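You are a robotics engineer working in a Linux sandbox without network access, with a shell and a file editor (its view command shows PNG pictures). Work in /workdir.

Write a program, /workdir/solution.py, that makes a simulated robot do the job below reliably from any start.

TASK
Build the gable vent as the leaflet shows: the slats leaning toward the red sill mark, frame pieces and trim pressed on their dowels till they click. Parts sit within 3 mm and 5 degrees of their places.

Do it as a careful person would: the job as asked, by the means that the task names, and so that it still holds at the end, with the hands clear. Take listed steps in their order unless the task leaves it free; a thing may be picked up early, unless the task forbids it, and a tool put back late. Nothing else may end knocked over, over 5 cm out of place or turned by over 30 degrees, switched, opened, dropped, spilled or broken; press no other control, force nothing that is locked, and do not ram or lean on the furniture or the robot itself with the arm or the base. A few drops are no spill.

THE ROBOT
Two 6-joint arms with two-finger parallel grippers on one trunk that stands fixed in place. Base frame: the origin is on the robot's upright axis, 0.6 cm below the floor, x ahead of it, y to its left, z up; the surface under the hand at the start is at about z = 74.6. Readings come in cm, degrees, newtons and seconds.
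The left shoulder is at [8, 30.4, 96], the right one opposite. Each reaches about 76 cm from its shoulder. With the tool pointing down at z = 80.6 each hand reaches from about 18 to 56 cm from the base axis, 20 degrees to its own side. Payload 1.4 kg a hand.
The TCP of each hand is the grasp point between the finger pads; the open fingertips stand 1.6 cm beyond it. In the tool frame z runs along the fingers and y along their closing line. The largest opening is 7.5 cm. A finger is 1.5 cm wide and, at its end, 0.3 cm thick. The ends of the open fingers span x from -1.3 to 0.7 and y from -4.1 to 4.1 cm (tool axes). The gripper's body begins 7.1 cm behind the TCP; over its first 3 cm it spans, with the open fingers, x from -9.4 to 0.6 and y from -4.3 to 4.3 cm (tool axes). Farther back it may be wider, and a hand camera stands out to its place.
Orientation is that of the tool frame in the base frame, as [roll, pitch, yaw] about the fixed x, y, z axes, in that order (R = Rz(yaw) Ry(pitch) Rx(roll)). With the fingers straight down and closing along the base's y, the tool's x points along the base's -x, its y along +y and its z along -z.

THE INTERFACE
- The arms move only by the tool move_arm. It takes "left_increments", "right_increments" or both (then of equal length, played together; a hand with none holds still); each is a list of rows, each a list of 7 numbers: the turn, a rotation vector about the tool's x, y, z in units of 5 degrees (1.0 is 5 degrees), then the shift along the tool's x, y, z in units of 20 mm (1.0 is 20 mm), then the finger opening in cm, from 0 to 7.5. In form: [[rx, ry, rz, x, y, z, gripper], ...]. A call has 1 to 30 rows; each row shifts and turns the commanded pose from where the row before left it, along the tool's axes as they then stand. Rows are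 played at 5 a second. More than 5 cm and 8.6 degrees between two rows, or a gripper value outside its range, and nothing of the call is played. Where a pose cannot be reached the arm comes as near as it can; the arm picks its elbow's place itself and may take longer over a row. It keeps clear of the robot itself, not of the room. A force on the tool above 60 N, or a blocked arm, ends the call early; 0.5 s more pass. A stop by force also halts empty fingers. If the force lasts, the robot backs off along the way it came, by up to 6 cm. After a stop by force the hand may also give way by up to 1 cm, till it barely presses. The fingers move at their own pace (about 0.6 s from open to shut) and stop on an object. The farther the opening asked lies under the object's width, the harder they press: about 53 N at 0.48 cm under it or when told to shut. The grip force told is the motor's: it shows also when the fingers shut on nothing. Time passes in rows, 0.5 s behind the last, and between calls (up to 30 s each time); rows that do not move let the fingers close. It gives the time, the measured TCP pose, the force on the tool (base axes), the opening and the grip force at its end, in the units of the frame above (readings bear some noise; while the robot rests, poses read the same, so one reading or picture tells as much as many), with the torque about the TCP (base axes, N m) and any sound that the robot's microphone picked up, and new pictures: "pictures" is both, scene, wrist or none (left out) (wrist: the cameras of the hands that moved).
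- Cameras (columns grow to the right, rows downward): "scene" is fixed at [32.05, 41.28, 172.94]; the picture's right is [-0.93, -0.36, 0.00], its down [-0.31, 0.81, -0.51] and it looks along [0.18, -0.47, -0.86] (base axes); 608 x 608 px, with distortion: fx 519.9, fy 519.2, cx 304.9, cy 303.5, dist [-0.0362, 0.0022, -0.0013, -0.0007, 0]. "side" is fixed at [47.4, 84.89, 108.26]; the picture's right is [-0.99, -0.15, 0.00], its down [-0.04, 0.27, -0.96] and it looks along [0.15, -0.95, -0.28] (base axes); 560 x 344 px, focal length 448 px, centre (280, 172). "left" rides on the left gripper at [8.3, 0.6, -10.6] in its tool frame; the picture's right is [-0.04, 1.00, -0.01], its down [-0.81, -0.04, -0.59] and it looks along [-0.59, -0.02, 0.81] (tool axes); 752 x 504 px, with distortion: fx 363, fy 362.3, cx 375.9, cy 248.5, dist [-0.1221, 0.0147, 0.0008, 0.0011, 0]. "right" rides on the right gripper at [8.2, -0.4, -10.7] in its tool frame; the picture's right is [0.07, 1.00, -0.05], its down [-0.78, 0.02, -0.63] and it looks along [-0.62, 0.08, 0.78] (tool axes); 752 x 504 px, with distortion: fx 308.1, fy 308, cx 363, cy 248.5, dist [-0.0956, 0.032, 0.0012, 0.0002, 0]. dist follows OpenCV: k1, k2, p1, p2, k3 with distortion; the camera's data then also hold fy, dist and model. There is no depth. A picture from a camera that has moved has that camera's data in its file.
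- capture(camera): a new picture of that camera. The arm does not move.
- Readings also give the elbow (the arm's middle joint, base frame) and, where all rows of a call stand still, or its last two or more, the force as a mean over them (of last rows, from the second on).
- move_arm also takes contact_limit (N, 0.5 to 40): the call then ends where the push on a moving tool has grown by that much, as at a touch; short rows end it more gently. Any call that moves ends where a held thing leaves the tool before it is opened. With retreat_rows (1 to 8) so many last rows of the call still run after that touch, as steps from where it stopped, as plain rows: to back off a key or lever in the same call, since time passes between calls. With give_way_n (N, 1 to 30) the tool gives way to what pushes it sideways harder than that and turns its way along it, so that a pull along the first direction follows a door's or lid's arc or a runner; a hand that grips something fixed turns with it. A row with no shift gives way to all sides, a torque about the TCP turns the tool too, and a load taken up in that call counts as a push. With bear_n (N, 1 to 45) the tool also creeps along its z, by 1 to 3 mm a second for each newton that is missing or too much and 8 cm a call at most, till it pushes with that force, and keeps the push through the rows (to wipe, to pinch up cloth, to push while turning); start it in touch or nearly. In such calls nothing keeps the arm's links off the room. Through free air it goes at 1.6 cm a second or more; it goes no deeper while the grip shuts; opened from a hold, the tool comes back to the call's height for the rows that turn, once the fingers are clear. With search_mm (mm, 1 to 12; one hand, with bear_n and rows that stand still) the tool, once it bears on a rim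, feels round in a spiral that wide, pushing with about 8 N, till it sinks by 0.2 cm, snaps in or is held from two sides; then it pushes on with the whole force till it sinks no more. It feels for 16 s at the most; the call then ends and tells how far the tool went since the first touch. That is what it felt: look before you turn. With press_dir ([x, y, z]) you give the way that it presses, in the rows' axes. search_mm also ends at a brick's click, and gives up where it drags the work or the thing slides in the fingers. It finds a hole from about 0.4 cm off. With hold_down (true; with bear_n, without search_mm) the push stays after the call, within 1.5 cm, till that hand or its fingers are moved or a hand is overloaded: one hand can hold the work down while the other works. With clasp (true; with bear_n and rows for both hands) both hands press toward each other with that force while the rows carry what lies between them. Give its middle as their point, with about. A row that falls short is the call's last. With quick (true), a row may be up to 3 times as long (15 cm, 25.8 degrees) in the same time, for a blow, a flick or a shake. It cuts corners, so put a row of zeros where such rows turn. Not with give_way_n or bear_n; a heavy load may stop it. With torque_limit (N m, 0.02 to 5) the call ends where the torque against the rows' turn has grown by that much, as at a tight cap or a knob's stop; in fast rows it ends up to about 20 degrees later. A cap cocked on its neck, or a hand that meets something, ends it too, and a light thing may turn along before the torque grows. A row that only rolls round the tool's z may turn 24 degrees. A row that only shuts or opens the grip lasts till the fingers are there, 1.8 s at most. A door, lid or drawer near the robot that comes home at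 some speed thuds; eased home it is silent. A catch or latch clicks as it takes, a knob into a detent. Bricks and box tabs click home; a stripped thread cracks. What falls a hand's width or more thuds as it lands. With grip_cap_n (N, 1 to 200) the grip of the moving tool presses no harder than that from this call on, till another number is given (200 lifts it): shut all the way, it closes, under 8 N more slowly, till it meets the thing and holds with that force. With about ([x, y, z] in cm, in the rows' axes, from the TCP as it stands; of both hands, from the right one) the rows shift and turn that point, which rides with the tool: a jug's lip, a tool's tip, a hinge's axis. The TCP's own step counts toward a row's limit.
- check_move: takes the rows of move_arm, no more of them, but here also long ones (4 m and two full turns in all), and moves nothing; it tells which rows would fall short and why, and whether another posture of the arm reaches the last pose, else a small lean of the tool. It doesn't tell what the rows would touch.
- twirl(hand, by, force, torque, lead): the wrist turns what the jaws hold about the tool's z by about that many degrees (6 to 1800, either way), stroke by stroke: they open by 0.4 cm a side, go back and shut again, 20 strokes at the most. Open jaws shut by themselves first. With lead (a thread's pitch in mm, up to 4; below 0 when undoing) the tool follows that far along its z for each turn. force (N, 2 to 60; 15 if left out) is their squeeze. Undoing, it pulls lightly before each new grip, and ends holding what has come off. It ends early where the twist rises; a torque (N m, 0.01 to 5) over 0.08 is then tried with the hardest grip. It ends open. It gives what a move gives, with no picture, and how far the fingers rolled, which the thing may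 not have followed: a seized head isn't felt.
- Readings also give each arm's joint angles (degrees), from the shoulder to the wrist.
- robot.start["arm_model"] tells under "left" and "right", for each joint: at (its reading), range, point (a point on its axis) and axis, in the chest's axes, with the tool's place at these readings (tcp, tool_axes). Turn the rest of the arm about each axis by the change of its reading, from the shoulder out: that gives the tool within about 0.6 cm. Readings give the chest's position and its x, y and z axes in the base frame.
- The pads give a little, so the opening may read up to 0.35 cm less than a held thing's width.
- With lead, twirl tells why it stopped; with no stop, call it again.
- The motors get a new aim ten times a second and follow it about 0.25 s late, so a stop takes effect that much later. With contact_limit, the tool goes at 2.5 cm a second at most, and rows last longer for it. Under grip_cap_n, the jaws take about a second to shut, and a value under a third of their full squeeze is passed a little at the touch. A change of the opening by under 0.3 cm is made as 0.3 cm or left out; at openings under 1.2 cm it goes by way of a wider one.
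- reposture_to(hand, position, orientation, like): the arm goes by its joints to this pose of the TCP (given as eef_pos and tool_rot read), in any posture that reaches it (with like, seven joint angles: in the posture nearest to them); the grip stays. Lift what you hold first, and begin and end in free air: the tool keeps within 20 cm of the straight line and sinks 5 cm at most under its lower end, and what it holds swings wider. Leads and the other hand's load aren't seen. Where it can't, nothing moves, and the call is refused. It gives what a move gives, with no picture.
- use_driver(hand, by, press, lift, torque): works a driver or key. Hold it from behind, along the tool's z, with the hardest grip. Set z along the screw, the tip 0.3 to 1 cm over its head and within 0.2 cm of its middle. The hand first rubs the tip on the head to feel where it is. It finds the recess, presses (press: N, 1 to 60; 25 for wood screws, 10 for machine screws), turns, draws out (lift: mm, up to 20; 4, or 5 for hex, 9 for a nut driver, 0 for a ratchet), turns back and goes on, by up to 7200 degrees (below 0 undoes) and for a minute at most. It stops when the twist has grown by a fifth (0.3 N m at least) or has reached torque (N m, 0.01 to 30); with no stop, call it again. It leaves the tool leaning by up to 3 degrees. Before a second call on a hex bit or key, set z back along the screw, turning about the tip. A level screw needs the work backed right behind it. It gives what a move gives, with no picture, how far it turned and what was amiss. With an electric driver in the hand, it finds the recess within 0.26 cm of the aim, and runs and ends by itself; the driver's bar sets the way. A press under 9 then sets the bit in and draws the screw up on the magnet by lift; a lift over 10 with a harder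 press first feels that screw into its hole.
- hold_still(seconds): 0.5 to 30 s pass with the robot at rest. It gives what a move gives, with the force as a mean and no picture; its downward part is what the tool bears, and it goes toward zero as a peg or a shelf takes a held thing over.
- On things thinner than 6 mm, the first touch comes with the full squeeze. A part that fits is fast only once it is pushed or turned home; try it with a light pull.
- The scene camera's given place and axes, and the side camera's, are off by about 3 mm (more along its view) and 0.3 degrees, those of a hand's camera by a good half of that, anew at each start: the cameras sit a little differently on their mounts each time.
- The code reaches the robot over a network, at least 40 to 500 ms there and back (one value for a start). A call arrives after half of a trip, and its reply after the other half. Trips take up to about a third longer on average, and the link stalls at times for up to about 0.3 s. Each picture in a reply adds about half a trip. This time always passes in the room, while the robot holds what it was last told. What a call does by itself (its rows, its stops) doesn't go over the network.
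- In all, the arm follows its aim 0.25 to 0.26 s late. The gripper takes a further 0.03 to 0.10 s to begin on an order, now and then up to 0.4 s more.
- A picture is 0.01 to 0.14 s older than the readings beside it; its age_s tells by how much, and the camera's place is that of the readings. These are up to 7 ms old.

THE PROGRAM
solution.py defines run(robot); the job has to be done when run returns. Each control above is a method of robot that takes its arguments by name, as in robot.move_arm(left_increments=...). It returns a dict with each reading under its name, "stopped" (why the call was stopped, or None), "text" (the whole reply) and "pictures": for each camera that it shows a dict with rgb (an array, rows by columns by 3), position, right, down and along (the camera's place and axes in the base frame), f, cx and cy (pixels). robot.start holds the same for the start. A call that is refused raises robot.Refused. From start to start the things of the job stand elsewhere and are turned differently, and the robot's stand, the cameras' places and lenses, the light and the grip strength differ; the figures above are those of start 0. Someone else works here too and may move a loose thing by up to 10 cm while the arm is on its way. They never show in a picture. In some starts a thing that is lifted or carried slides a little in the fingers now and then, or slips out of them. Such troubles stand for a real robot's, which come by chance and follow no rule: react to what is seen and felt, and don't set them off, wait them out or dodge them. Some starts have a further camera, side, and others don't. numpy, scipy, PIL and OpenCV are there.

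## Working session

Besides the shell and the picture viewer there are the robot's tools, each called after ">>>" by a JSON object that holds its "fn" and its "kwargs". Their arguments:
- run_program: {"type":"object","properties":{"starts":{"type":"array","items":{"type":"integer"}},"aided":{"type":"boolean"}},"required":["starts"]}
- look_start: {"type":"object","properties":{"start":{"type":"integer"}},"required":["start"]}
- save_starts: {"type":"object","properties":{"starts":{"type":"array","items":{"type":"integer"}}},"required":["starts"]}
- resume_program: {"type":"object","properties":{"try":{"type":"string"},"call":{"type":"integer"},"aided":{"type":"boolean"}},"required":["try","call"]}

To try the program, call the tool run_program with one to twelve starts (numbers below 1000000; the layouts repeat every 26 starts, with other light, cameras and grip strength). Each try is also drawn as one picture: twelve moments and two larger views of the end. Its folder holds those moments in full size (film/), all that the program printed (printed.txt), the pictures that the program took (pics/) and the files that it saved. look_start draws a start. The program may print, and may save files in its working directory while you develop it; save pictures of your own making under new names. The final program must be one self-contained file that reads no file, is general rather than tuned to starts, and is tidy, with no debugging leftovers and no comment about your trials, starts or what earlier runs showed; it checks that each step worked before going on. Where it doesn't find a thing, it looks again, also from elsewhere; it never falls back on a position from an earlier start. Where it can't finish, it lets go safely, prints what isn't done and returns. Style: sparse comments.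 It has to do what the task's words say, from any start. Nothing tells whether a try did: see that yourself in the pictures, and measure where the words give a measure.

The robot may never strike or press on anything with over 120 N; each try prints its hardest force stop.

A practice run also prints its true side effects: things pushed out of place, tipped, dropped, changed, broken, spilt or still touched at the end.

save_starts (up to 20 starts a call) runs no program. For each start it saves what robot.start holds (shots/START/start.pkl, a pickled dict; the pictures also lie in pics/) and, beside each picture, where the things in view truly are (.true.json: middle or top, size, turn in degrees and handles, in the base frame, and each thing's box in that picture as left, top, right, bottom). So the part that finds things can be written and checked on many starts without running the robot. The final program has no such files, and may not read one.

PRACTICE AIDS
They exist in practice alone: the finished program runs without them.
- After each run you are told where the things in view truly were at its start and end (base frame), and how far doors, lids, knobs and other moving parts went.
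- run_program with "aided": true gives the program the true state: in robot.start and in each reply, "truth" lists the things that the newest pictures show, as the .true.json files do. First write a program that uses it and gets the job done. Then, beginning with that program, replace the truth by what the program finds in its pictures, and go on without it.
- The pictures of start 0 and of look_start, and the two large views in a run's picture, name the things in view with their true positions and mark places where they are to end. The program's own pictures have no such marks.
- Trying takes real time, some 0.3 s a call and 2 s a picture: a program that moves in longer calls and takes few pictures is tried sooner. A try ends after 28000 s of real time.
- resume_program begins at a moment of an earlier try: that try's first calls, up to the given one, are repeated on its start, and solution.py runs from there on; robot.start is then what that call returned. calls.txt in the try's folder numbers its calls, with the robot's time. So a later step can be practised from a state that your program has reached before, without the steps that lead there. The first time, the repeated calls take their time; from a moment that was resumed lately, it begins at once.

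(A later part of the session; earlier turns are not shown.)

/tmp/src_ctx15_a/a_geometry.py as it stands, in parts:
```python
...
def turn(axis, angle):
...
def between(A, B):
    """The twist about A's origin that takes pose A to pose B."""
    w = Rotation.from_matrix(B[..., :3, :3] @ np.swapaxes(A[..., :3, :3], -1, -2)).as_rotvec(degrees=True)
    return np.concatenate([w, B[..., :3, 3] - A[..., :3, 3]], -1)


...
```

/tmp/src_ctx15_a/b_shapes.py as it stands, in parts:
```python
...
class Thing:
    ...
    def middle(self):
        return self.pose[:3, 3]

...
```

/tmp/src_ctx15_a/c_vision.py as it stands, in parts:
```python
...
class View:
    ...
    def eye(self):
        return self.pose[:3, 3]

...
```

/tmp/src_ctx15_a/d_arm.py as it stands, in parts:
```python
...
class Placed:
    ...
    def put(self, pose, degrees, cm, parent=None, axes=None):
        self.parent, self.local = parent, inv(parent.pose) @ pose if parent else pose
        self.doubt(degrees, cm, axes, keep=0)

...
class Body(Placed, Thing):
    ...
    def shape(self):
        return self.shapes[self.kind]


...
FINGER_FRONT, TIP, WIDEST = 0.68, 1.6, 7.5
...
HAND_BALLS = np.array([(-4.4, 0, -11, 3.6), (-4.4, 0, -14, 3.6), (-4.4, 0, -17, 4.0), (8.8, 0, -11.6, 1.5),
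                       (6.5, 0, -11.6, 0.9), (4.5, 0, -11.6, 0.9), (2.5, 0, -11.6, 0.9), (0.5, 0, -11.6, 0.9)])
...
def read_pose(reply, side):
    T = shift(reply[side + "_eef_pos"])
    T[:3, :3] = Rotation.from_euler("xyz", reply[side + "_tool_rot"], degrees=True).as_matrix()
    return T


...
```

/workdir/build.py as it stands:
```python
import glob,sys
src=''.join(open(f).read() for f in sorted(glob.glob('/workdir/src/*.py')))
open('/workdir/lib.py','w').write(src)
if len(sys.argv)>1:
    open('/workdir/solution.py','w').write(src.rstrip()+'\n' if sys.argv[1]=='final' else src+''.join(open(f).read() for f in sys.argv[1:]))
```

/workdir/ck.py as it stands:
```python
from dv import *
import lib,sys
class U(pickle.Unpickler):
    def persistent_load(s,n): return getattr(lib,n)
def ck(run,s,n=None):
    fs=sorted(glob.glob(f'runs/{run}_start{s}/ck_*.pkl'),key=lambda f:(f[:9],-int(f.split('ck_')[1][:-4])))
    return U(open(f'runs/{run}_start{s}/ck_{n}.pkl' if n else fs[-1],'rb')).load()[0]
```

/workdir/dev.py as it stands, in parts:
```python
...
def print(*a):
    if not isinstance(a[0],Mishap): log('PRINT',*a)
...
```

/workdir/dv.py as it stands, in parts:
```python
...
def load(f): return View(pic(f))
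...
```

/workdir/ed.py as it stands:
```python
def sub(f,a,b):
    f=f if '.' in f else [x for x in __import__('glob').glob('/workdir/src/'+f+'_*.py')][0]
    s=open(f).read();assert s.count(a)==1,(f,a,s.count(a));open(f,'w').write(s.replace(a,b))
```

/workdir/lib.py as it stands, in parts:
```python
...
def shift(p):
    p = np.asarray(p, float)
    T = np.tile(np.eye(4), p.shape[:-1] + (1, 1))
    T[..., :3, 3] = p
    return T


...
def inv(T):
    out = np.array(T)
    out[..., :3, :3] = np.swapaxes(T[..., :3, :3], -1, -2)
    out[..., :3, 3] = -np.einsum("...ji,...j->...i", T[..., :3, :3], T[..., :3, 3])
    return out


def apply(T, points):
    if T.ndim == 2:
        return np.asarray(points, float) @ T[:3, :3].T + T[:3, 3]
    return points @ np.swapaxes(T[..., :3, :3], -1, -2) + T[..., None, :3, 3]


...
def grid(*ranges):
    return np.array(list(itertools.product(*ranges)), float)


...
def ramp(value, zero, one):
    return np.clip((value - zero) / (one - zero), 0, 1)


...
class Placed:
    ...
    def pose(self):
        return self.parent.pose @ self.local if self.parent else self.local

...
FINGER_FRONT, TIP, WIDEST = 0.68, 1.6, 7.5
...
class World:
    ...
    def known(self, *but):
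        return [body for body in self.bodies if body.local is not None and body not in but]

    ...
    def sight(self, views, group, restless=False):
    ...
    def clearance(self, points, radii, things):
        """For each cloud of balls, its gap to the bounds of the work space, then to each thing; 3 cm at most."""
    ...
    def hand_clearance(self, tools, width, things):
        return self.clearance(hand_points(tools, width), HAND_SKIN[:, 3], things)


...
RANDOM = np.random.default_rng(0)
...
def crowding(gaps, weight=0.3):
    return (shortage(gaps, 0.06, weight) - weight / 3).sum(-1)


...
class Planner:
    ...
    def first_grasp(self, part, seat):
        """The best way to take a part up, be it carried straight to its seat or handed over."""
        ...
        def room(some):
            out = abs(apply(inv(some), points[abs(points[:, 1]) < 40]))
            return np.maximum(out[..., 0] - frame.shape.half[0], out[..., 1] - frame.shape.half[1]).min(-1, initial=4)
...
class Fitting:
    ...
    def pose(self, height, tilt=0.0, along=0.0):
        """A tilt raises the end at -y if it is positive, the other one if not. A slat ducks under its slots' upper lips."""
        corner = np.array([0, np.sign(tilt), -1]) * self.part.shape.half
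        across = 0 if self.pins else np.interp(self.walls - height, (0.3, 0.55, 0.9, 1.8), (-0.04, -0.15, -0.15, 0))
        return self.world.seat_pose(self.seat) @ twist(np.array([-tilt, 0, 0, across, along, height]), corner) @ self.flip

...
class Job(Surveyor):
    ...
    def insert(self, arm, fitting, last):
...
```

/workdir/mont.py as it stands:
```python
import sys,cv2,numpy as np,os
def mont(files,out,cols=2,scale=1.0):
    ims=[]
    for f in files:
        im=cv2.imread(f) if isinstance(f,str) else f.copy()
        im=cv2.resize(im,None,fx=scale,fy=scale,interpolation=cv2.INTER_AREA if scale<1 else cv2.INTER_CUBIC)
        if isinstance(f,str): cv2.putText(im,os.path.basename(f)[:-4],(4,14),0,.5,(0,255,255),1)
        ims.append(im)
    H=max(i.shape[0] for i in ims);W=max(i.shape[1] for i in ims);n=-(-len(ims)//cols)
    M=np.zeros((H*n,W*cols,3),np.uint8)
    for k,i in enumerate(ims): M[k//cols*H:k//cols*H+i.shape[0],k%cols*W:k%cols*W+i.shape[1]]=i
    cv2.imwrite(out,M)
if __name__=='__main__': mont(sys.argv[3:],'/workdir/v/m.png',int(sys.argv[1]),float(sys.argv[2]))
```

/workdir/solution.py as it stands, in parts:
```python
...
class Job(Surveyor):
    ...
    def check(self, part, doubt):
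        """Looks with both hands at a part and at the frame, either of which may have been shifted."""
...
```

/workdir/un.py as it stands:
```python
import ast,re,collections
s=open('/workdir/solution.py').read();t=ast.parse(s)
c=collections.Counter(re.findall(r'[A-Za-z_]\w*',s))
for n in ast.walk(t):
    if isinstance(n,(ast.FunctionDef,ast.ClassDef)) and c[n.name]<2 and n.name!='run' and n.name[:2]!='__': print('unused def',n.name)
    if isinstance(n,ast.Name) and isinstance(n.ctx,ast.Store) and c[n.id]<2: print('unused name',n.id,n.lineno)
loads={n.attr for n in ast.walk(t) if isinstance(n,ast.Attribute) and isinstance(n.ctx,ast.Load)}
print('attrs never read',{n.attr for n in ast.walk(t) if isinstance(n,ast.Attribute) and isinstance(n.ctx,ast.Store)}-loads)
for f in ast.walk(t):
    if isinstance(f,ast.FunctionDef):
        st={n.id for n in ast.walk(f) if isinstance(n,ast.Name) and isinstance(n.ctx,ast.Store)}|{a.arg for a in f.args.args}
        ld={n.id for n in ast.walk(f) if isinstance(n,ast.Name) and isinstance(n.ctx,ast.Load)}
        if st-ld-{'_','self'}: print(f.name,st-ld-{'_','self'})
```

View /workdir/v/m.png

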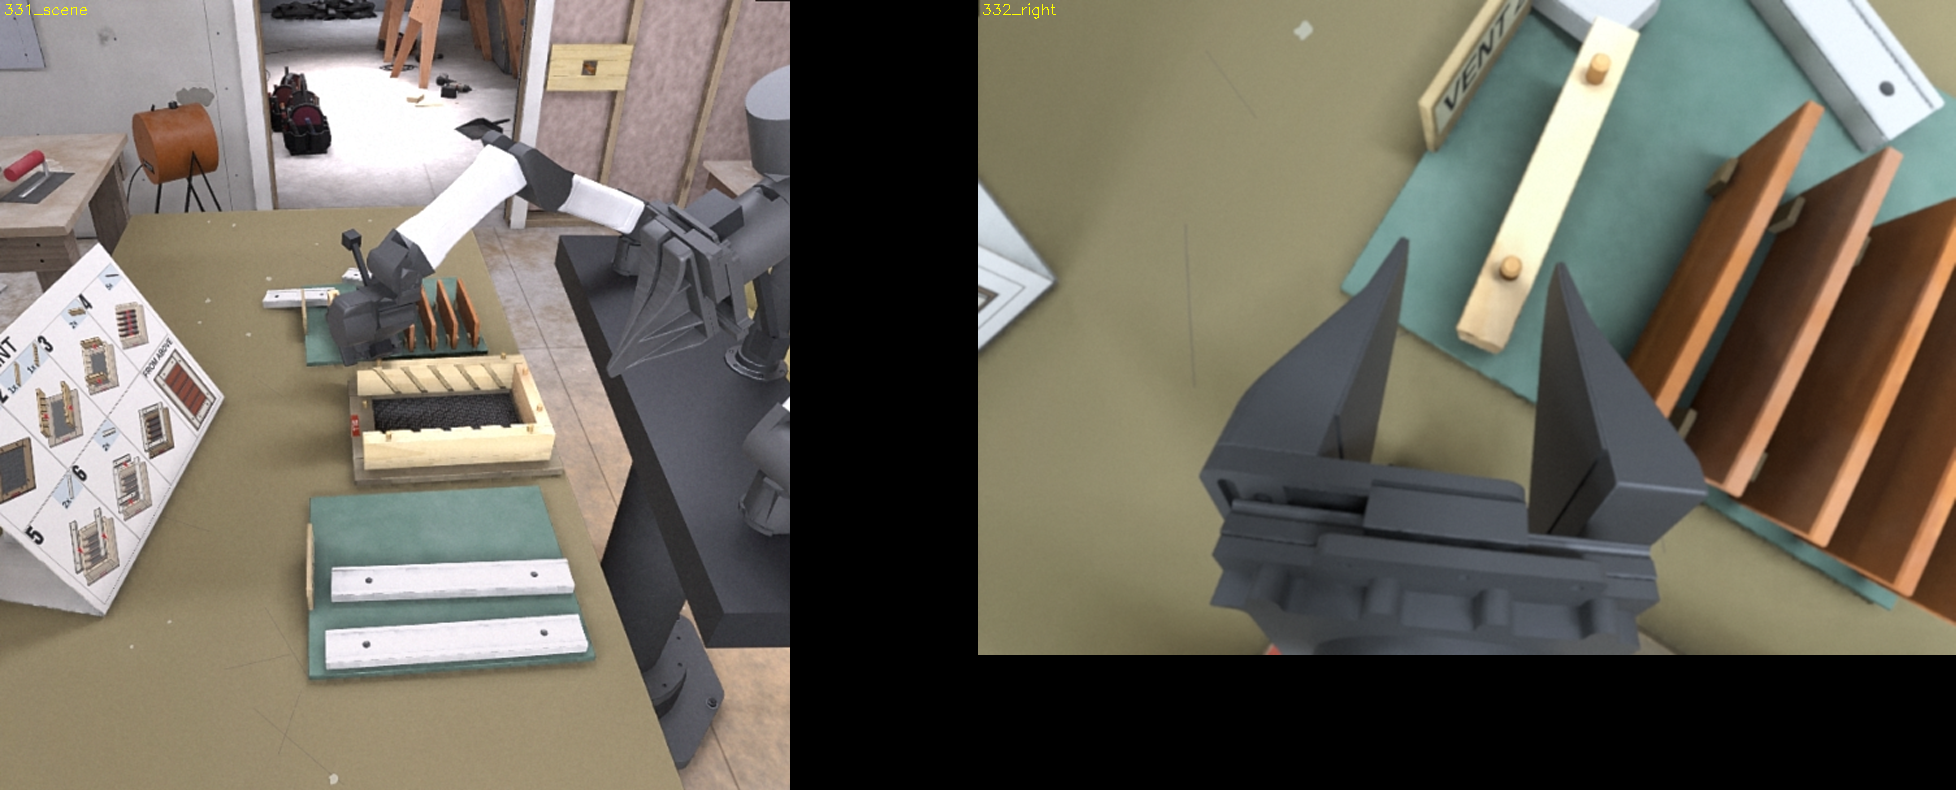

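```bash
cd /workdir && sed -n 88,136p src/d_arm.py; grep -n "def hand_clearance" -B22 -A14 src/e_world.py; grep -n "def picks" -A45 src/g_plan.py; grep -n "def crowding" -A6 src/g_plan.py; grep -n "def shortage" -A6 src/g_plan.py; python3 - <<'E'
import sys; sys.path.insert(0,'/workdir')
from lib import *
T=read_pose({'right_eef_pos':[57.76,-17.41,83.64],'right_tool_rot':[-177.6,-48.2,-62.8]},'right');np.set_printoptions(precision=2,suppress=True)
print(T)
for p in ((51.3,-6,82),(54,-6.5,80.9),(54,-5,80.9),(48,-6.5,80.9)): print(p,apply(inv(T),np.array(p)))
P=apply(T,HAND_BALLS[:,:3]);print(np.c_[HAND_BALLS,P])
E
```

```text
FINGERTIPS = grid((FINGER[0, 1], FINGER_FRONT), (-FINGER[0, 2], FINGER[0, 2]), [TIP])
PALM = grid((-9.4, FINGER_FRONT), (-5, 5), (-9.2, -6.4))
# Balls round the gripper's motor, the camera and its boom: tool x, y, z and radius.
HAND_BALLS = np.array([(-4.4, 0, -11, 3.6), (-4.4, 0, -14, 3.6), (-4.4, 0, -17, 4.0), (8.8, 0, -11.6, 1.5),
                       (6.5, 0, -11.6, 0.9), (4.5, 0, -11.6, 0.9), (2.5, 0, -11.6, 0.9), (0.5, 0, -11.6, 0.9)])
LIMBS = [(1, grid([0], [0], (20, 26.4))), (2, grid((2, 7, 12, 17, 21, 24.5), [0], [6])),
         (3, np.array([(0, 0, -5), (5, 0, -7.4)]))]
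LIMB_RADIUS = 4.5
# A joint trails its aim by up to FRICTION; that lag builds up by STICKING times the joint's own motion.
FRICTION = np.array([0.26, 0.74, 0.37, 0.43, 0.46, 0.32])
STICKING = np.array([1.2, 4.5, 2.6, 1.8, 2.3, 1.6])
STIFFNESS = np.array([1.3, 1.3, 1.3, 0.26, 0.2, 0.2])
WANDER = np.array([0.13, 0.09, 0.11, 0.18, 0.18, 0.18])


def read_pose(reply, side):
    T = shift(reply[side + "_eef_pos"])
    T[:3, :3] = Rotation.from_euler("xyz", reply[side + "_tool_rot"], degrees=True).as_matrix()
    return T


def hand_hulls(width):
    hulls = [PALM]
    for k, pair in itertools.product((-1, 1), zip(FINGER, FINGER[1:])):
        hulls.append(np.vstack([grid((back, FINGER_FRONT), (k * width / 2, k * (width / 2 + thick)), [z])
                                for z, back, thick in pair]))
    return hulls


def hand_skin():
    """Balls over the shut hand: x, y, z, radius, and the way along y that each goes as the hand opens."""
    balls = [(*ball, 0) for ball in HAND_BALLS]
    balls += [(x, y, -7.4, 1.3, 0) for x, y in grid(np.linspace(-8.8, 0, 5), np.linspace(-4.2, 4.2, 5))]
    for row, z in enumerate(np.arange(TIP, -5.5, -0.5)):
        back, thick = (np.interp(-z, -FINGER[:, 0], FINGER[:, k]) for k in (1, 2))
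        spots = [(back, y) for y in np.linspace(0, thick, int(thick / 0.65) + 2)]
        if row % 2 == 0:
            spots += list(grid(np.linspace(back, FINGER_FRONT, 3 if z > 0 else 5)[1:], (0, thick)))
        balls += [(x, k * y, z, 0, k) for x, y in spots for k in (-1, 1)]
    return np.array(balls)


HAND_SKIN = hand_skin()
PAD = np.array([(x, 0, z) for z in np.arange(TIP, -3.5, -0.8) for x in np.arange(FINGER_FRONT, z - 2.2, -0.6)])


def hand_points(tool, width):
    return apply(tool, HAND_SKIN[:, :3] + np.multiply.outer(width, HAND_SKIN[:, 4:] * Y) / 2)

179-            self.lay_flat(frame)
180-
181-    def clearance(self, points, radii, things):
182-        """For each cloud of balls, its gap to the bounds of the work space, then to each thing; 3 cm at most."""
183-        radii = np.broadcast_to(radii, points.shape[:-1])
184-        gaps = np.full((len(points), len(things) + 1), 3.0)
185-        floor = np.minimum(np.minimum(points[..., 2] - self.table, self.farthest - points[..., 0]) - radii, 3)
186-        close = points[..., 0] < 27
187-        floor[close] = np.minimum(floor[close], box_distance(points[close], TRUNK) - radii[close] - 0.5)
188-        gaps[:, 0] = floor.min(1)
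189-        low, high = (points - radii[..., None]).min(1) - 3, (points + radii[..., None]).max(1) + 3
190-        for k, thing in enumerate(things, 1):
191-            pose, solids = thing.pose, thing.shape.solids
192-            corners = apply(pose, (solids[:, None, 0] + CORNERS * solids[:, None, 1]).reshape(-1, 3))
193-            clouds = np.flatnonzero(((low < corners.max(0)) & (high > corners.min(0))).all(1))
194-            i, j = np.nonzero(points[clouds, :, 2] - radii[clouds] < corners[:, 2].max() + 3)
195-            i = clouds[i]
196-            local = apply(inv(pose), points[i, j])
197-            near = (abs(local) - (abs(solids[:, 0]) + solids[:, 1]).max(0)).max(1) - radii[i, j] < 3
198-            np.minimum.at(gaps[:, k], i[near], box_distance(local[near], solids) - radii[i, j][near])
199-        return gaps
200-
201:    def hand_clearance(self, tools, width, things):
202-        return self.clearance(hand_points(tools, width), HAND_SKIN[:, 3], things)
203-
204-
134:    def picks(self, arm, part, handle, more_cheap=lambda x: 0, more_dear=lambda x: 0, skew=1):
135-        world, pose, others = self.world, part.pose, self.world.known(part)
136-        if part.kind == "slat" and abs(pose[2, 2]) > 0.9:  # a skew grip would wedge it in its rack
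137-            skew = 0
138-
139-        def cheap(x):
140-            tools = pose @ handle.tools(x)
141-            reach = np.maximum(*(strain(arm.solve_roughly(tools @ shift(-back * Z))) for back in (0, 5)))
142-            known_bad = sum(8 * np.exp(-norm(between(tool, tools) / (25, 25, 25, 4, 4, 4))) for tool in self.failed_grasps)
143-            return handle.insecurity(x) + reach + grazing(tools) / 2 + known_bad + more_cheap(x)
144-
145-        def sweeping(x):
146-            """A part swings round in a skew grasp, and shoves what is in its way."""
147-            level = x * (np.arange(7) != ROLL)
148-            tools = shift(0.4 * Z) @ pose @ handle.tools(level)
149-            hulls = [apply(tools @ inv(handle.tools(level, left)), part.shape.hull) for left in np.linspace(1, 0, 5)]
150-            gaps = np.array([world.clearance(hull, 0, others)[:, 1:] for hull in hulls[1:]])
151-            on_board = np.maximum.accumulate(((gaps < -0.05) & [b in world.boards for b in others]).any(2)).mean(0)
152-            return 7 * ramp(gaps[-1], -0.1, -0.7).sum(1) + (on_board * norm(hulls[-1] - hulls[0]).max(1) / 1.5) ** 3
153-
154-        def catching(x):
155-            own, pads = world.stack(part), handle.closing_way(x, pose @ handle.tools(x, 0), 2 * handle.half[0] + 0.3)
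156-            gaps = np.c_[world.clearance(handle.closing_way(x, pose @ handle.tools(x), 0.5), 0, world.known(*own))[:, 1:],
157-                         world.clearance(pads, 0, own)[:, 1:]]
158-            return 11 * np.sqrt(ramp(gaps.min(1), 0.08, -0.05).reshape(len(x), -1).sum(1))
159-
160-        def approach(tools):
161-            """The camera needs room on the way in, and a view of the part."""
162-            things, camera = world.known(*world.stack(part)), HAND_BALLS[3]
163-            sight = world.clearance(apply(tools, np.linspace(LENS - 5 * Z, 0 * Z, 14)), 0, things)
164-            room = world.clearance(apply(tools, camera[:3] - np.outer(range(1, 6), Z)), camera[3], things)
165-            return (crowding(world.hand_clearance(tools @ shift(-6 * Z), WIDEST, [])) + crowding(room[:, 1:])
166-                    + 6 * ramp(sight[:, 1:].min(1), 0.5, -0.3))
167-
168-        def dear(x):
169-            tools = pose @ handle.tools(x)
170-            return (crowding(world.hand_clearance(tools, handle.opening(x), [part, *others])) + more_dear(x) + catching(x)
171-                    + approach(tools) + (sweeping(x) if skew else 0))
172-
173-        return search(cheap, dear, *handle.bounds(skew), count=6000, rounds=4, first=mostly_straight)
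174-
175-    def seatings(self, arm, part, seat, grips):
176-        """For grips in the part's axes: the cost of reaching the seat the better way round, and which way that is."""
177-        poses = self.world.seat_pose(seat) @ part.shape.flips[:2]
178-        tools = poses[:, None] @ grips
179-        up, threaded = poses[0, :3, 2], part.kind in ("rail", "short trim")
46:def crowding(gaps, weight=0.3):
47-    return (shortage(gaps, 0.06, weight) - weight / 3).sum(-1)
48-
49-
50-def grazing(tools):
51-    """The cost of a hand camera that looks level rather than down."""
52-    level = 1 + tools[..., 2, :3] @ GAZE
37:def shortage(value, least, weight):
38-    """A cost that grows as a margin shrinks, and forbids what is under the least."""
39-    return np.where(value > least, weight / np.maximum(value, least), NO + weight / least + 2 * (least - value) / weight)
40-
41-
42-def strain(q):
43-    return shortage(slack(q), 2, 8) + (q[..., 4] / 70) ** 4
[[  0.3   -0.87   0.38  57.76]
 [ -0.59  -0.48  -0.64 -17.41]
 [  0.75  -0.03  -0.67  83.64]
 [  0.     0.     0.     1.  ]]
(51.3, -6, 82) [-9.95  0.17 -8.69]
(54, -6.5, 80.9) [-9.66 -1.92 -6.61]
(54, -5, 80.9) [-10.55  -2.65  -7.58]
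(48, -6.5, 80.9) [-11.48   3.32  -8.88]
[[ -4.4    0.   -11.     3.6   52.26  -7.73  87.69]
 [ -4.4    0.   -14.     3.6   51.13  -5.8   89.68]
 [ -4.4    0.   -17.     4.    50.    -3.87  91.68]
 [  8.8    0.   -11.6    1.5   56.06 -15.16  97.93]
 [  6.5    0.   -11.6    0.9   55.36 -13.8   96.21]
 [  4.5    0.   -11.6    0.9   54.75 -12.62  94.72]
 [  2.5    0.   -11.6    0.9   54.14 -11.43  93.23]
 [  0.5    0.   -11.6    0.9   53.53 -10.24  91.74]]
```

```bash
cd /workdir && cp lib.py /tmp/lib_old.py && cat > /tmp/e.py <<'E'
import sys; sys.path.insert(0,'/workdir')
from ed import sub
sub('g','"""The camera needs room on the way in, and a view of the part."""','"""The camera and the palm need room on the way in, and the camera a view of the part."""')
sub('g','''            return (crowding(world.hand_clearance(tools @ shift(-6 * Z), WIDEST, [])) + crowding(room[:, 1:])
                    + 6 * ramp(sight[:, 1:].min(1), 0.5, -0.3))''','''            palm = world.clearance(apply(tools, PALM_WAY), 1.3, things)
            return (crowding(world.hand_clearance(tools @ shift(-6 * Z), WIDEST, [])) + crowding(room[:, 1:])
                    + 6 * ramp(sight[:, 1:].min(1), 0.5, -0.3) + 20 * ramp(palm[:, 1:].min(1), 0.3, -0.8))''')
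sub('d','''# Balls round the gripper's motor''','''PALM_WAY = grid((-8.8, -6.6, -4.4), np.linspace(-4.2, 4.2, 5), (-9.4, -11.4, -13.4))
# Balls round the gripper's motor''')
E
python3 - < /tmp/e.py && python3 build.py && grep -n "^NO\|^HARD\|NO, HARD\|HARD =" lib.py; grep -n "def ramp" -A3 lib.py; grep -n "def first_grasp" -A32 lib.py; cat > /tmp/cmp.py <<'E'
import os,sys;os.environ['OPENBLAS_NUM_THREADS']='1';sys.path[:0]=['/workdir','/tmp']
import importlib,pickle,glob,numpy as np,time
L=importlib.import_module(sys.argv[1])
class U(pickle.Unpickler):
    def persistent_load(s,n): return getattr(L,n)
W=L.grid((-8.8,-6.6,-4.4),np.linspace(-4.2,4.2,5),(-9.4,-11.4,-13.4))
for d in sorted(glob.glob('/workdir/runs/063_*')):
    for f in sorted(glob.glob(d+'/ck_*.pkl'),key=lambda f:int(f.split('ck_')[1][:-4])):
        job=U(open(f,'rb')).load()[0];w=job.world;seat=next(s for s in job.seats if not s.part)
        if seat.name not in('head rail','sill rail','sill trim','slat 1'): continue
        L.RANDOM.bit_generator.state=np.random.default_rng(1).bit_generator.state;t=time.process_time()
        o=[(g,p) for p in w.known() if p.kind==seat.kind and not p.fixed and (g:=job.planner.first_grasp(p,seat))]
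        if not o: print(f[23:-4],seat.name.replace(' ','_'),'none - -',flush=True);continue
        g,p=min(o,key=lambda o:o[0].cost)
        gap=w.clearance(L.apply((p.pose@g.tool)[None],W),1.3,w.known(p))[:,1:].min()
        print(f[23:-4],seat.name.replace(' ','_'),f'{g.cost:.1f} {gap:.1f} {time.process_time()-t:.0f}s',flush=True)
E
(python3 /tmp/cmp.py lib_old > /tmp/o.txt &  python3 /tmp/cmp.py lib > /tmp/n.txt; wait); paste /tmp/o.txt /tmp/n.txt | awk '{print $1,$2,"old",$3,$4,$5,"new",$8,$9,$10}'
```

```text
1303:HARD, NO = 9.0, 40.0  # costs from which a seat is better brought nearer, and from which a thing can't be done
101:def ramp(value, zero, one):
102-    return np.clip((value - zero) / (one - zero), 0, 1)
103-
104-
1514:    def first_grasp(self, part, seat):
1515-        """The best way to take a part up, be it carried straight to its seat or handed over."""
1516-        handle, options = Handle.facing(part, part.pose[2, :3]), []
1517-        arms = [a for a in self.world.arms.values() if norm((part.middle - shoulder(a.side))[:2]) < 66 + part.shape.half[1]]
1518-        upright = handle.pose[2, 2] > 0.9
1519-        for arm in arms if upright else ():
1520-            reach, room = self.seating_cost(arm, part, seat, handle)
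1521-            x, costs = self.picks(arm, part, handle, reach, room)
1522-            options.append(Grasp(arm, handle, x[0], costs[0] + np.clip(1.5 * (reach(x[:1])[0] - 7), 0, 8)))
1523-        if min([o.cost for o in options], default=NO) < 13:
1524-            arms = []
1525-        for arm, urge in itertools.product(arms, {0, upright / 6}):
1526-            def aside(x):  # a grasp at one end that leans away leaves room for the other hand
1527-                return urge * x[:, ALONG] / handle.half[1] * x[:, TILT]
1528-
1529-            x, costs = self.picks(arm, part, handle, aside)
1530-            costs -= aside(x)
1531-            index = varied(x, costs, 50)
1532-            if len(index):
1533-                k, _, taking = self.handover(arm, part, seat, handle.tools(x[index], 0), 2 * handle.half[0], costs[index])
1534-                options.append(Grasp(arm, handle, x[index[k]], min(taking.cost + 2, costs[index[k]] / 4 + 0.7 * NO)))
1535-        return min(options, key=lambda o: o.cost, default=None)
1536-
1537-    def handover(self, giver, part, seat, grips, width, grip_costs):
1538-        """Which of the giver's grips, the part's pose between the hands, and the other hand's grasp."""
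1539-        world, taker, handle = self.world, self.world.other(giver), Handle.facing(part, Z)
1540-        (reach, room), (givers_reach, _) = (self.seating_cost(arm, part, seat, handle) for arm in (taker, giver))
1541-        low, high = handle.bounds(0)
1542-        low[GAP] = high[GAP] = 1.0
1543-
1544-        def seat_or_pass_back(x):
1545-            return handle.insecurity(x) + np.minimum(reach(x), 12 + np.clip(givers_reach(x).min(), 3, 11))
1546-
15/ck_239 head_rail old 7.1 3.0 3s new 7.1 3.0 3s
15/ck_302 sill_rail old 8.9 3.0 1s new 8.9 3.0 1s
15/ck_663 slat_1 old 7.8 3.0 2s new 7.8 3.0 2s
15/ck_885 sill_trim old 25.4 3.0 4s new 25.4 3.0 4s
201/ck_246 head_rail old 4.4 3.0 4s new 4.4 3.0 4s
201/ck_306 sill_rail old 3.8 3.0 1s new 3.8 3.0 1s
201/ck_603 slat_1 old 6.9 3.0 4s new 6.9 3.0 4s
201/ck_857 sill_trim old 5.1 3.0 1s new 5.1 3.0 1s
261/ck_153 head_rail old 9.1 3.0 3s new 9.1 3.0 3s
261/ck_217 sill_rail old 20.5 3.0 1s new 20.5 3.0 1s
261/ck_474 slat_1 old 7.0 3.0 2s new 7.0 3.0 2s
261/ck_712 sill_trim old 70.1 3.0 3s new 70.1 3.0 3s
292/ck_222 head_rail old 4.7 3.0 3s new 4.7 3.0 3s
292/ck_287 sill_rail old 19.7 3.0 5s new 19.7 3.0 5s
292/ck_664 slat_1 old 24.3 3.0 14s new 24.3 3.0 14s
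292/ck_1027 sill_trim old 21.0 3.0 4s new 21.0 3.0 4s
344/ck_218 head_rail old 4.7 3.0 3s new 4.7 3.0 3s
344/ck_305 sill_rail old 19.5 3.0 5s new 19.5 3.0 5s
344/ck_651 slat_1 old 23.9 3.0 14s new 23.9 3.0 14s
344/ck_1029 sill_trim old 17.8 3.0 4s new 17.8 3.0 4s
599/ck_180 head_rail old 9.3 3.0 3s new 9.3 3.0 3s
599/ck_237 sill_rail old 20.0 3.0 2s new 20.0 3.0 2s
599/ck_476 slat_1 old 7.0 3.0 2s new 7.0 3.0 2s
599/ck_672 sill_trim old 36.4 3.0 4s new 36.4 3.0 4s
625/ck_164 head_rail old 9.6 3.0 3s new 9.6 3.0 3s
625/ck_238 sill_rail old 20.7 3.0 2s new 20.7 3.0 2s
625/ck_475 slat_1 old 7.0 3.0 2s new 7.0 3.0 2s
625/ck_701 sill_trim old 69.7 3.0 4s new 69.7 3.0 4s
65/ck_185 head_rail old 4.0 3.0 4s new 4.0 3.0 4s
65/ck_248 sill_rail old 3.5 3.0 1s new 3.5 3.0 1s
65/ck_480 slat_1 old 6.7 3.0 2s new 6.7 3.0 2s
65/ck_687 sill_trim old 4.6 3.0 1s new 4.6 3.0 1s
656/ck_223 head_rail old 4.9 3.0 3s new 4.9 3.0 3s
656/ck_283 sill_rail old 28.7 3.0 5s new 28.7 3.0 5s
656/ck_641 slat_1 old 22.4 3.0 12s new 22.4 3.0 12s
656/ck_994 sill_trim old 18.5 3.0 4s new 18.5 3.0 4s
682/ck_207 head_rail old 4.8 3.0 3s new 4.8 3.0 3s
682/ck_269 sill_rail old 26.7 3.0 5s new 26.7 3.0 5s
682/ck_653 slat_1 old 26.4 3.0 11s new 26.4 3.0 10s
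682/ck_1023 sill_trim old 18.5 3.0 4s new 18.5 3.0 4s
```

```bash
cd /workdir && cat > /tmp/cmp2.py <<'E'
import os,sys;os.environ['OPENBLAS_NUM_THREADS']='1';sys.path[:0]=['/workdir','/tmp']
import importlib,pickle,numpy as np
L=importlib.import_module(sys.argv[1])
class U(pickle.Unpickler):
    def persistent_load(s,n): return getattr(L,n)
W=L.grid((-8.8,-6.6,-4.4),np.linspace(-4.2,4.2,5),(-9.4,-11.4,-13.4))
for f in('292/ck_287','344/ck_305','656/ck_283'):
    job=U(open(f'/workdir/runs/063_start{f}.pkl','rb')).load()[0];w=job.world;seat=next(s for s in job.seats if not s.part)
    p=[p for p in w.known() if p.kind=='rail' and not p.fixed][0];o=[]
    m=p.middle+(40.6-58.2,1.6+23.2,0);m[2]=w.frame.middle[2]
    w.frame.put(L.shift(m)@L.turn('z',95),0.1,0.1)
    for seed in range(10):
        L.RANDOM.bit_generator.state=np.random.default_rng(seed).bit_generator.state
        g=job.planner.first_grasp(p,seat);o.append(f"{g.cost:.0f}/{w.clearance(L.apply((p.pose@g.tool)[None],W),1.3,w.known(p))[:,1:].min():.1f}")
    print(sys.argv[1],f,p.middle.round(),*o,flush=True)
E
(python3 /tmp/cmp2.py lib_old > /tmp/o.txt &  python3 /tmp/cmp2.py lib > /tmp/n.txt; wait); cat /tmp/o.txt /tmp/n.txt
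```

```text
lib_old 292/ck_287 [ 58. -23.  78.] 21/1.1 21/1.6 21/3.0 21/1.6 21/3.0 21/3.0 22/1.2 21/1.2 22/0.7 22/3.0
lib_old 344/ck_305 [ 58. -23.  78.] 21/1.1 21/1.7 21/1.6 22/2.0 21/3.0 21/3.0 22/1.1 22/3.0 22/0.7 21/3.0
lib_old 656/ck_283 [ 58. -23.  78.] 23/0.5 23/2.1 20/1.2 21/0.9 22/1.5 21/0.5 21/3.0 23/3.0 22/0.9 22/1.2
lib 292/ck_287 [ 58. -23.  78.] 21/1.1 21/1.6 21/3.0 21/1.6 21/3.0 21/3.0 22/1.2 21/1.2 22/0.7 22/3.0
lib 344/ck_305 [ 58. -23.  78.] 21/1.1 21/1.7 21/1.6 22/2.0 21/3.0 21/3.0 22/1.1 22/3.0 22/0.7 21/3.0
lib 656/ck_283 [ 58. -23.  78.] 23/0.5 23/2.1 20/1.2 21/0.9 22/1.5 21/0.5 21/3.0 23/3.0 22/0.9 22/1.2
```

```bash
cd /workdir && python3 - <<'E'
import sys; sys.path.insert(0,'/workdir')
from dv import *
import ck
a,b=load('runs/064_start708/pics/317_right'),load('runs/066_start708/pics/332_right')
Tb=read_pose({'right_eef_pos':[57.76,-17.41,83.64],'right_tool_rot':[-177.6,-48.2,-62.8]},'right');Ta=a.pose@inv(b.pose)@Tb
print(Ta,between(np.eye(4),inv(Ta)@Tb))
job=ck.ck('063',292,287);w=job.world
w.frame.put(shift((40.6,1.6,75.9-.54))@turn('z',95),0.1,0.1);J=[p for p in w.parts if p.kind=='left jamb'];print(J[0].middle,w.size,w.table)
rail=shift((58.2,-23.2,78.16))@turn('z',14)
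palm=grid(np.linspace(-8.8,0,5),np.linspace(-4.2,4.2,5),[-7.4])
for d in np.arange(0,9):
    T=Ta@shift(d*Z)
    print(d,'tip in rail',apply(inv(rail)@T,TIP*Z),'palm gap %.2f'%w.clearance(apply(T[None],palm),1.3,J)[0,1],'hand gap %.2f'%w.hand_clearance(T[None],4.8,J)[0,1],'way gap %.2f'%w.clearance(apply(T[None],PALM_WAY),1.3,J)[0,1])
print(w.shapes['rail'].half,J[0].shape.solids)
E
```

```text
[[  0.32  -0.89   0.33  55.34]
 [ -0.57  -0.46  -0.68 -15.45]
 [  0.76   0.03  -0.65  85.15]
 [  0.     0.     0.     1.  ]] [ 3.37 -0.88  1.55  0.76 -1.29  3.12]
[41.35 -6.89 78.48] 1.0643368142082632 74.81065382905344
0 tip in rail [-0.65  7.02  5.94] palm gap 0.38 hand gap 0.38 way gap 2.31
1 tip in rail [-0.49  6.28  5.29] palm gap -0.44 hand gap -0.44 way gap 1.33
2 tip in rail [-0.34  5.55  4.64] palm gap -1.03 hand gap -1.03 way gap 0.38
3 tip in rail [-0.18  4.81  3.98] palm gap -1.00 hand gap -1.00 way gap -0.44
4 tip in rail [-0.03  4.07  3.33] palm gap -1.19 hand gap -1.19 way gap -1.03
5 tip in rail [0.13 3.33 2.67] palm gap -0.71 hand gap -0.71 way gap -1.00
6 tip in rail [0.29 2.59 2.02] palm gap -0.18 hand gap -0.18 way gap -1.19
7 tip in rail [0.44 1.85 1.36] palm gap 0.52 hand gap 0.52 way gap -1.00
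8 tip in rail [0.6  1.11 0.71] palm gap 1.26 hand gap 0.74 way gap -1.19
[0.99 7.29 2.47] [[[ 0.    0.    0.  ]
  [ 1.19 13.44  2.47]]

 [[-0.31 -9.97  3.01]
  [ 0.37  0.37  0.53]]

 [[-0.31  9.97  3.01]
  [ 0.37  0.37  0.53]]]
```

```bash
cd /workdir && python3 build.py final && python3 un.py && diff solution.py final_064.txt; cp solution.py final_067.txt; cp -r src /tmp/src_ctx15_b; md5sum solution.py
```

```text
attrs never read set()
715d714
< PALM_WAY = grid((-8.8, -6.6, -4.4), np.linspace(-4.2, 4.2, 5), (-9.4, -11.4, -13.4))
1461c1460
<             """The camera and the palm need room on the way in, and the camera a view of the part."""
---
>             """The camera needs room on the way in, and a view of the part."""
1465d1463
<             palm = world.clearance(apply(tools, PALM_WAY), 1.3, things)
1467c1465
<                     + 6 * ramp(sight[:, 1:].min(1), 0.5, -0.3) + 20 * ramp(palm[:, 1:].min(1), 0.3, -0.8))
---
>                     + 6 * ramp(sight[:, 1:].min(1), 0.5, -0.3))
50cef2acb9c9389ee90491963b474b0c  solution.py
```

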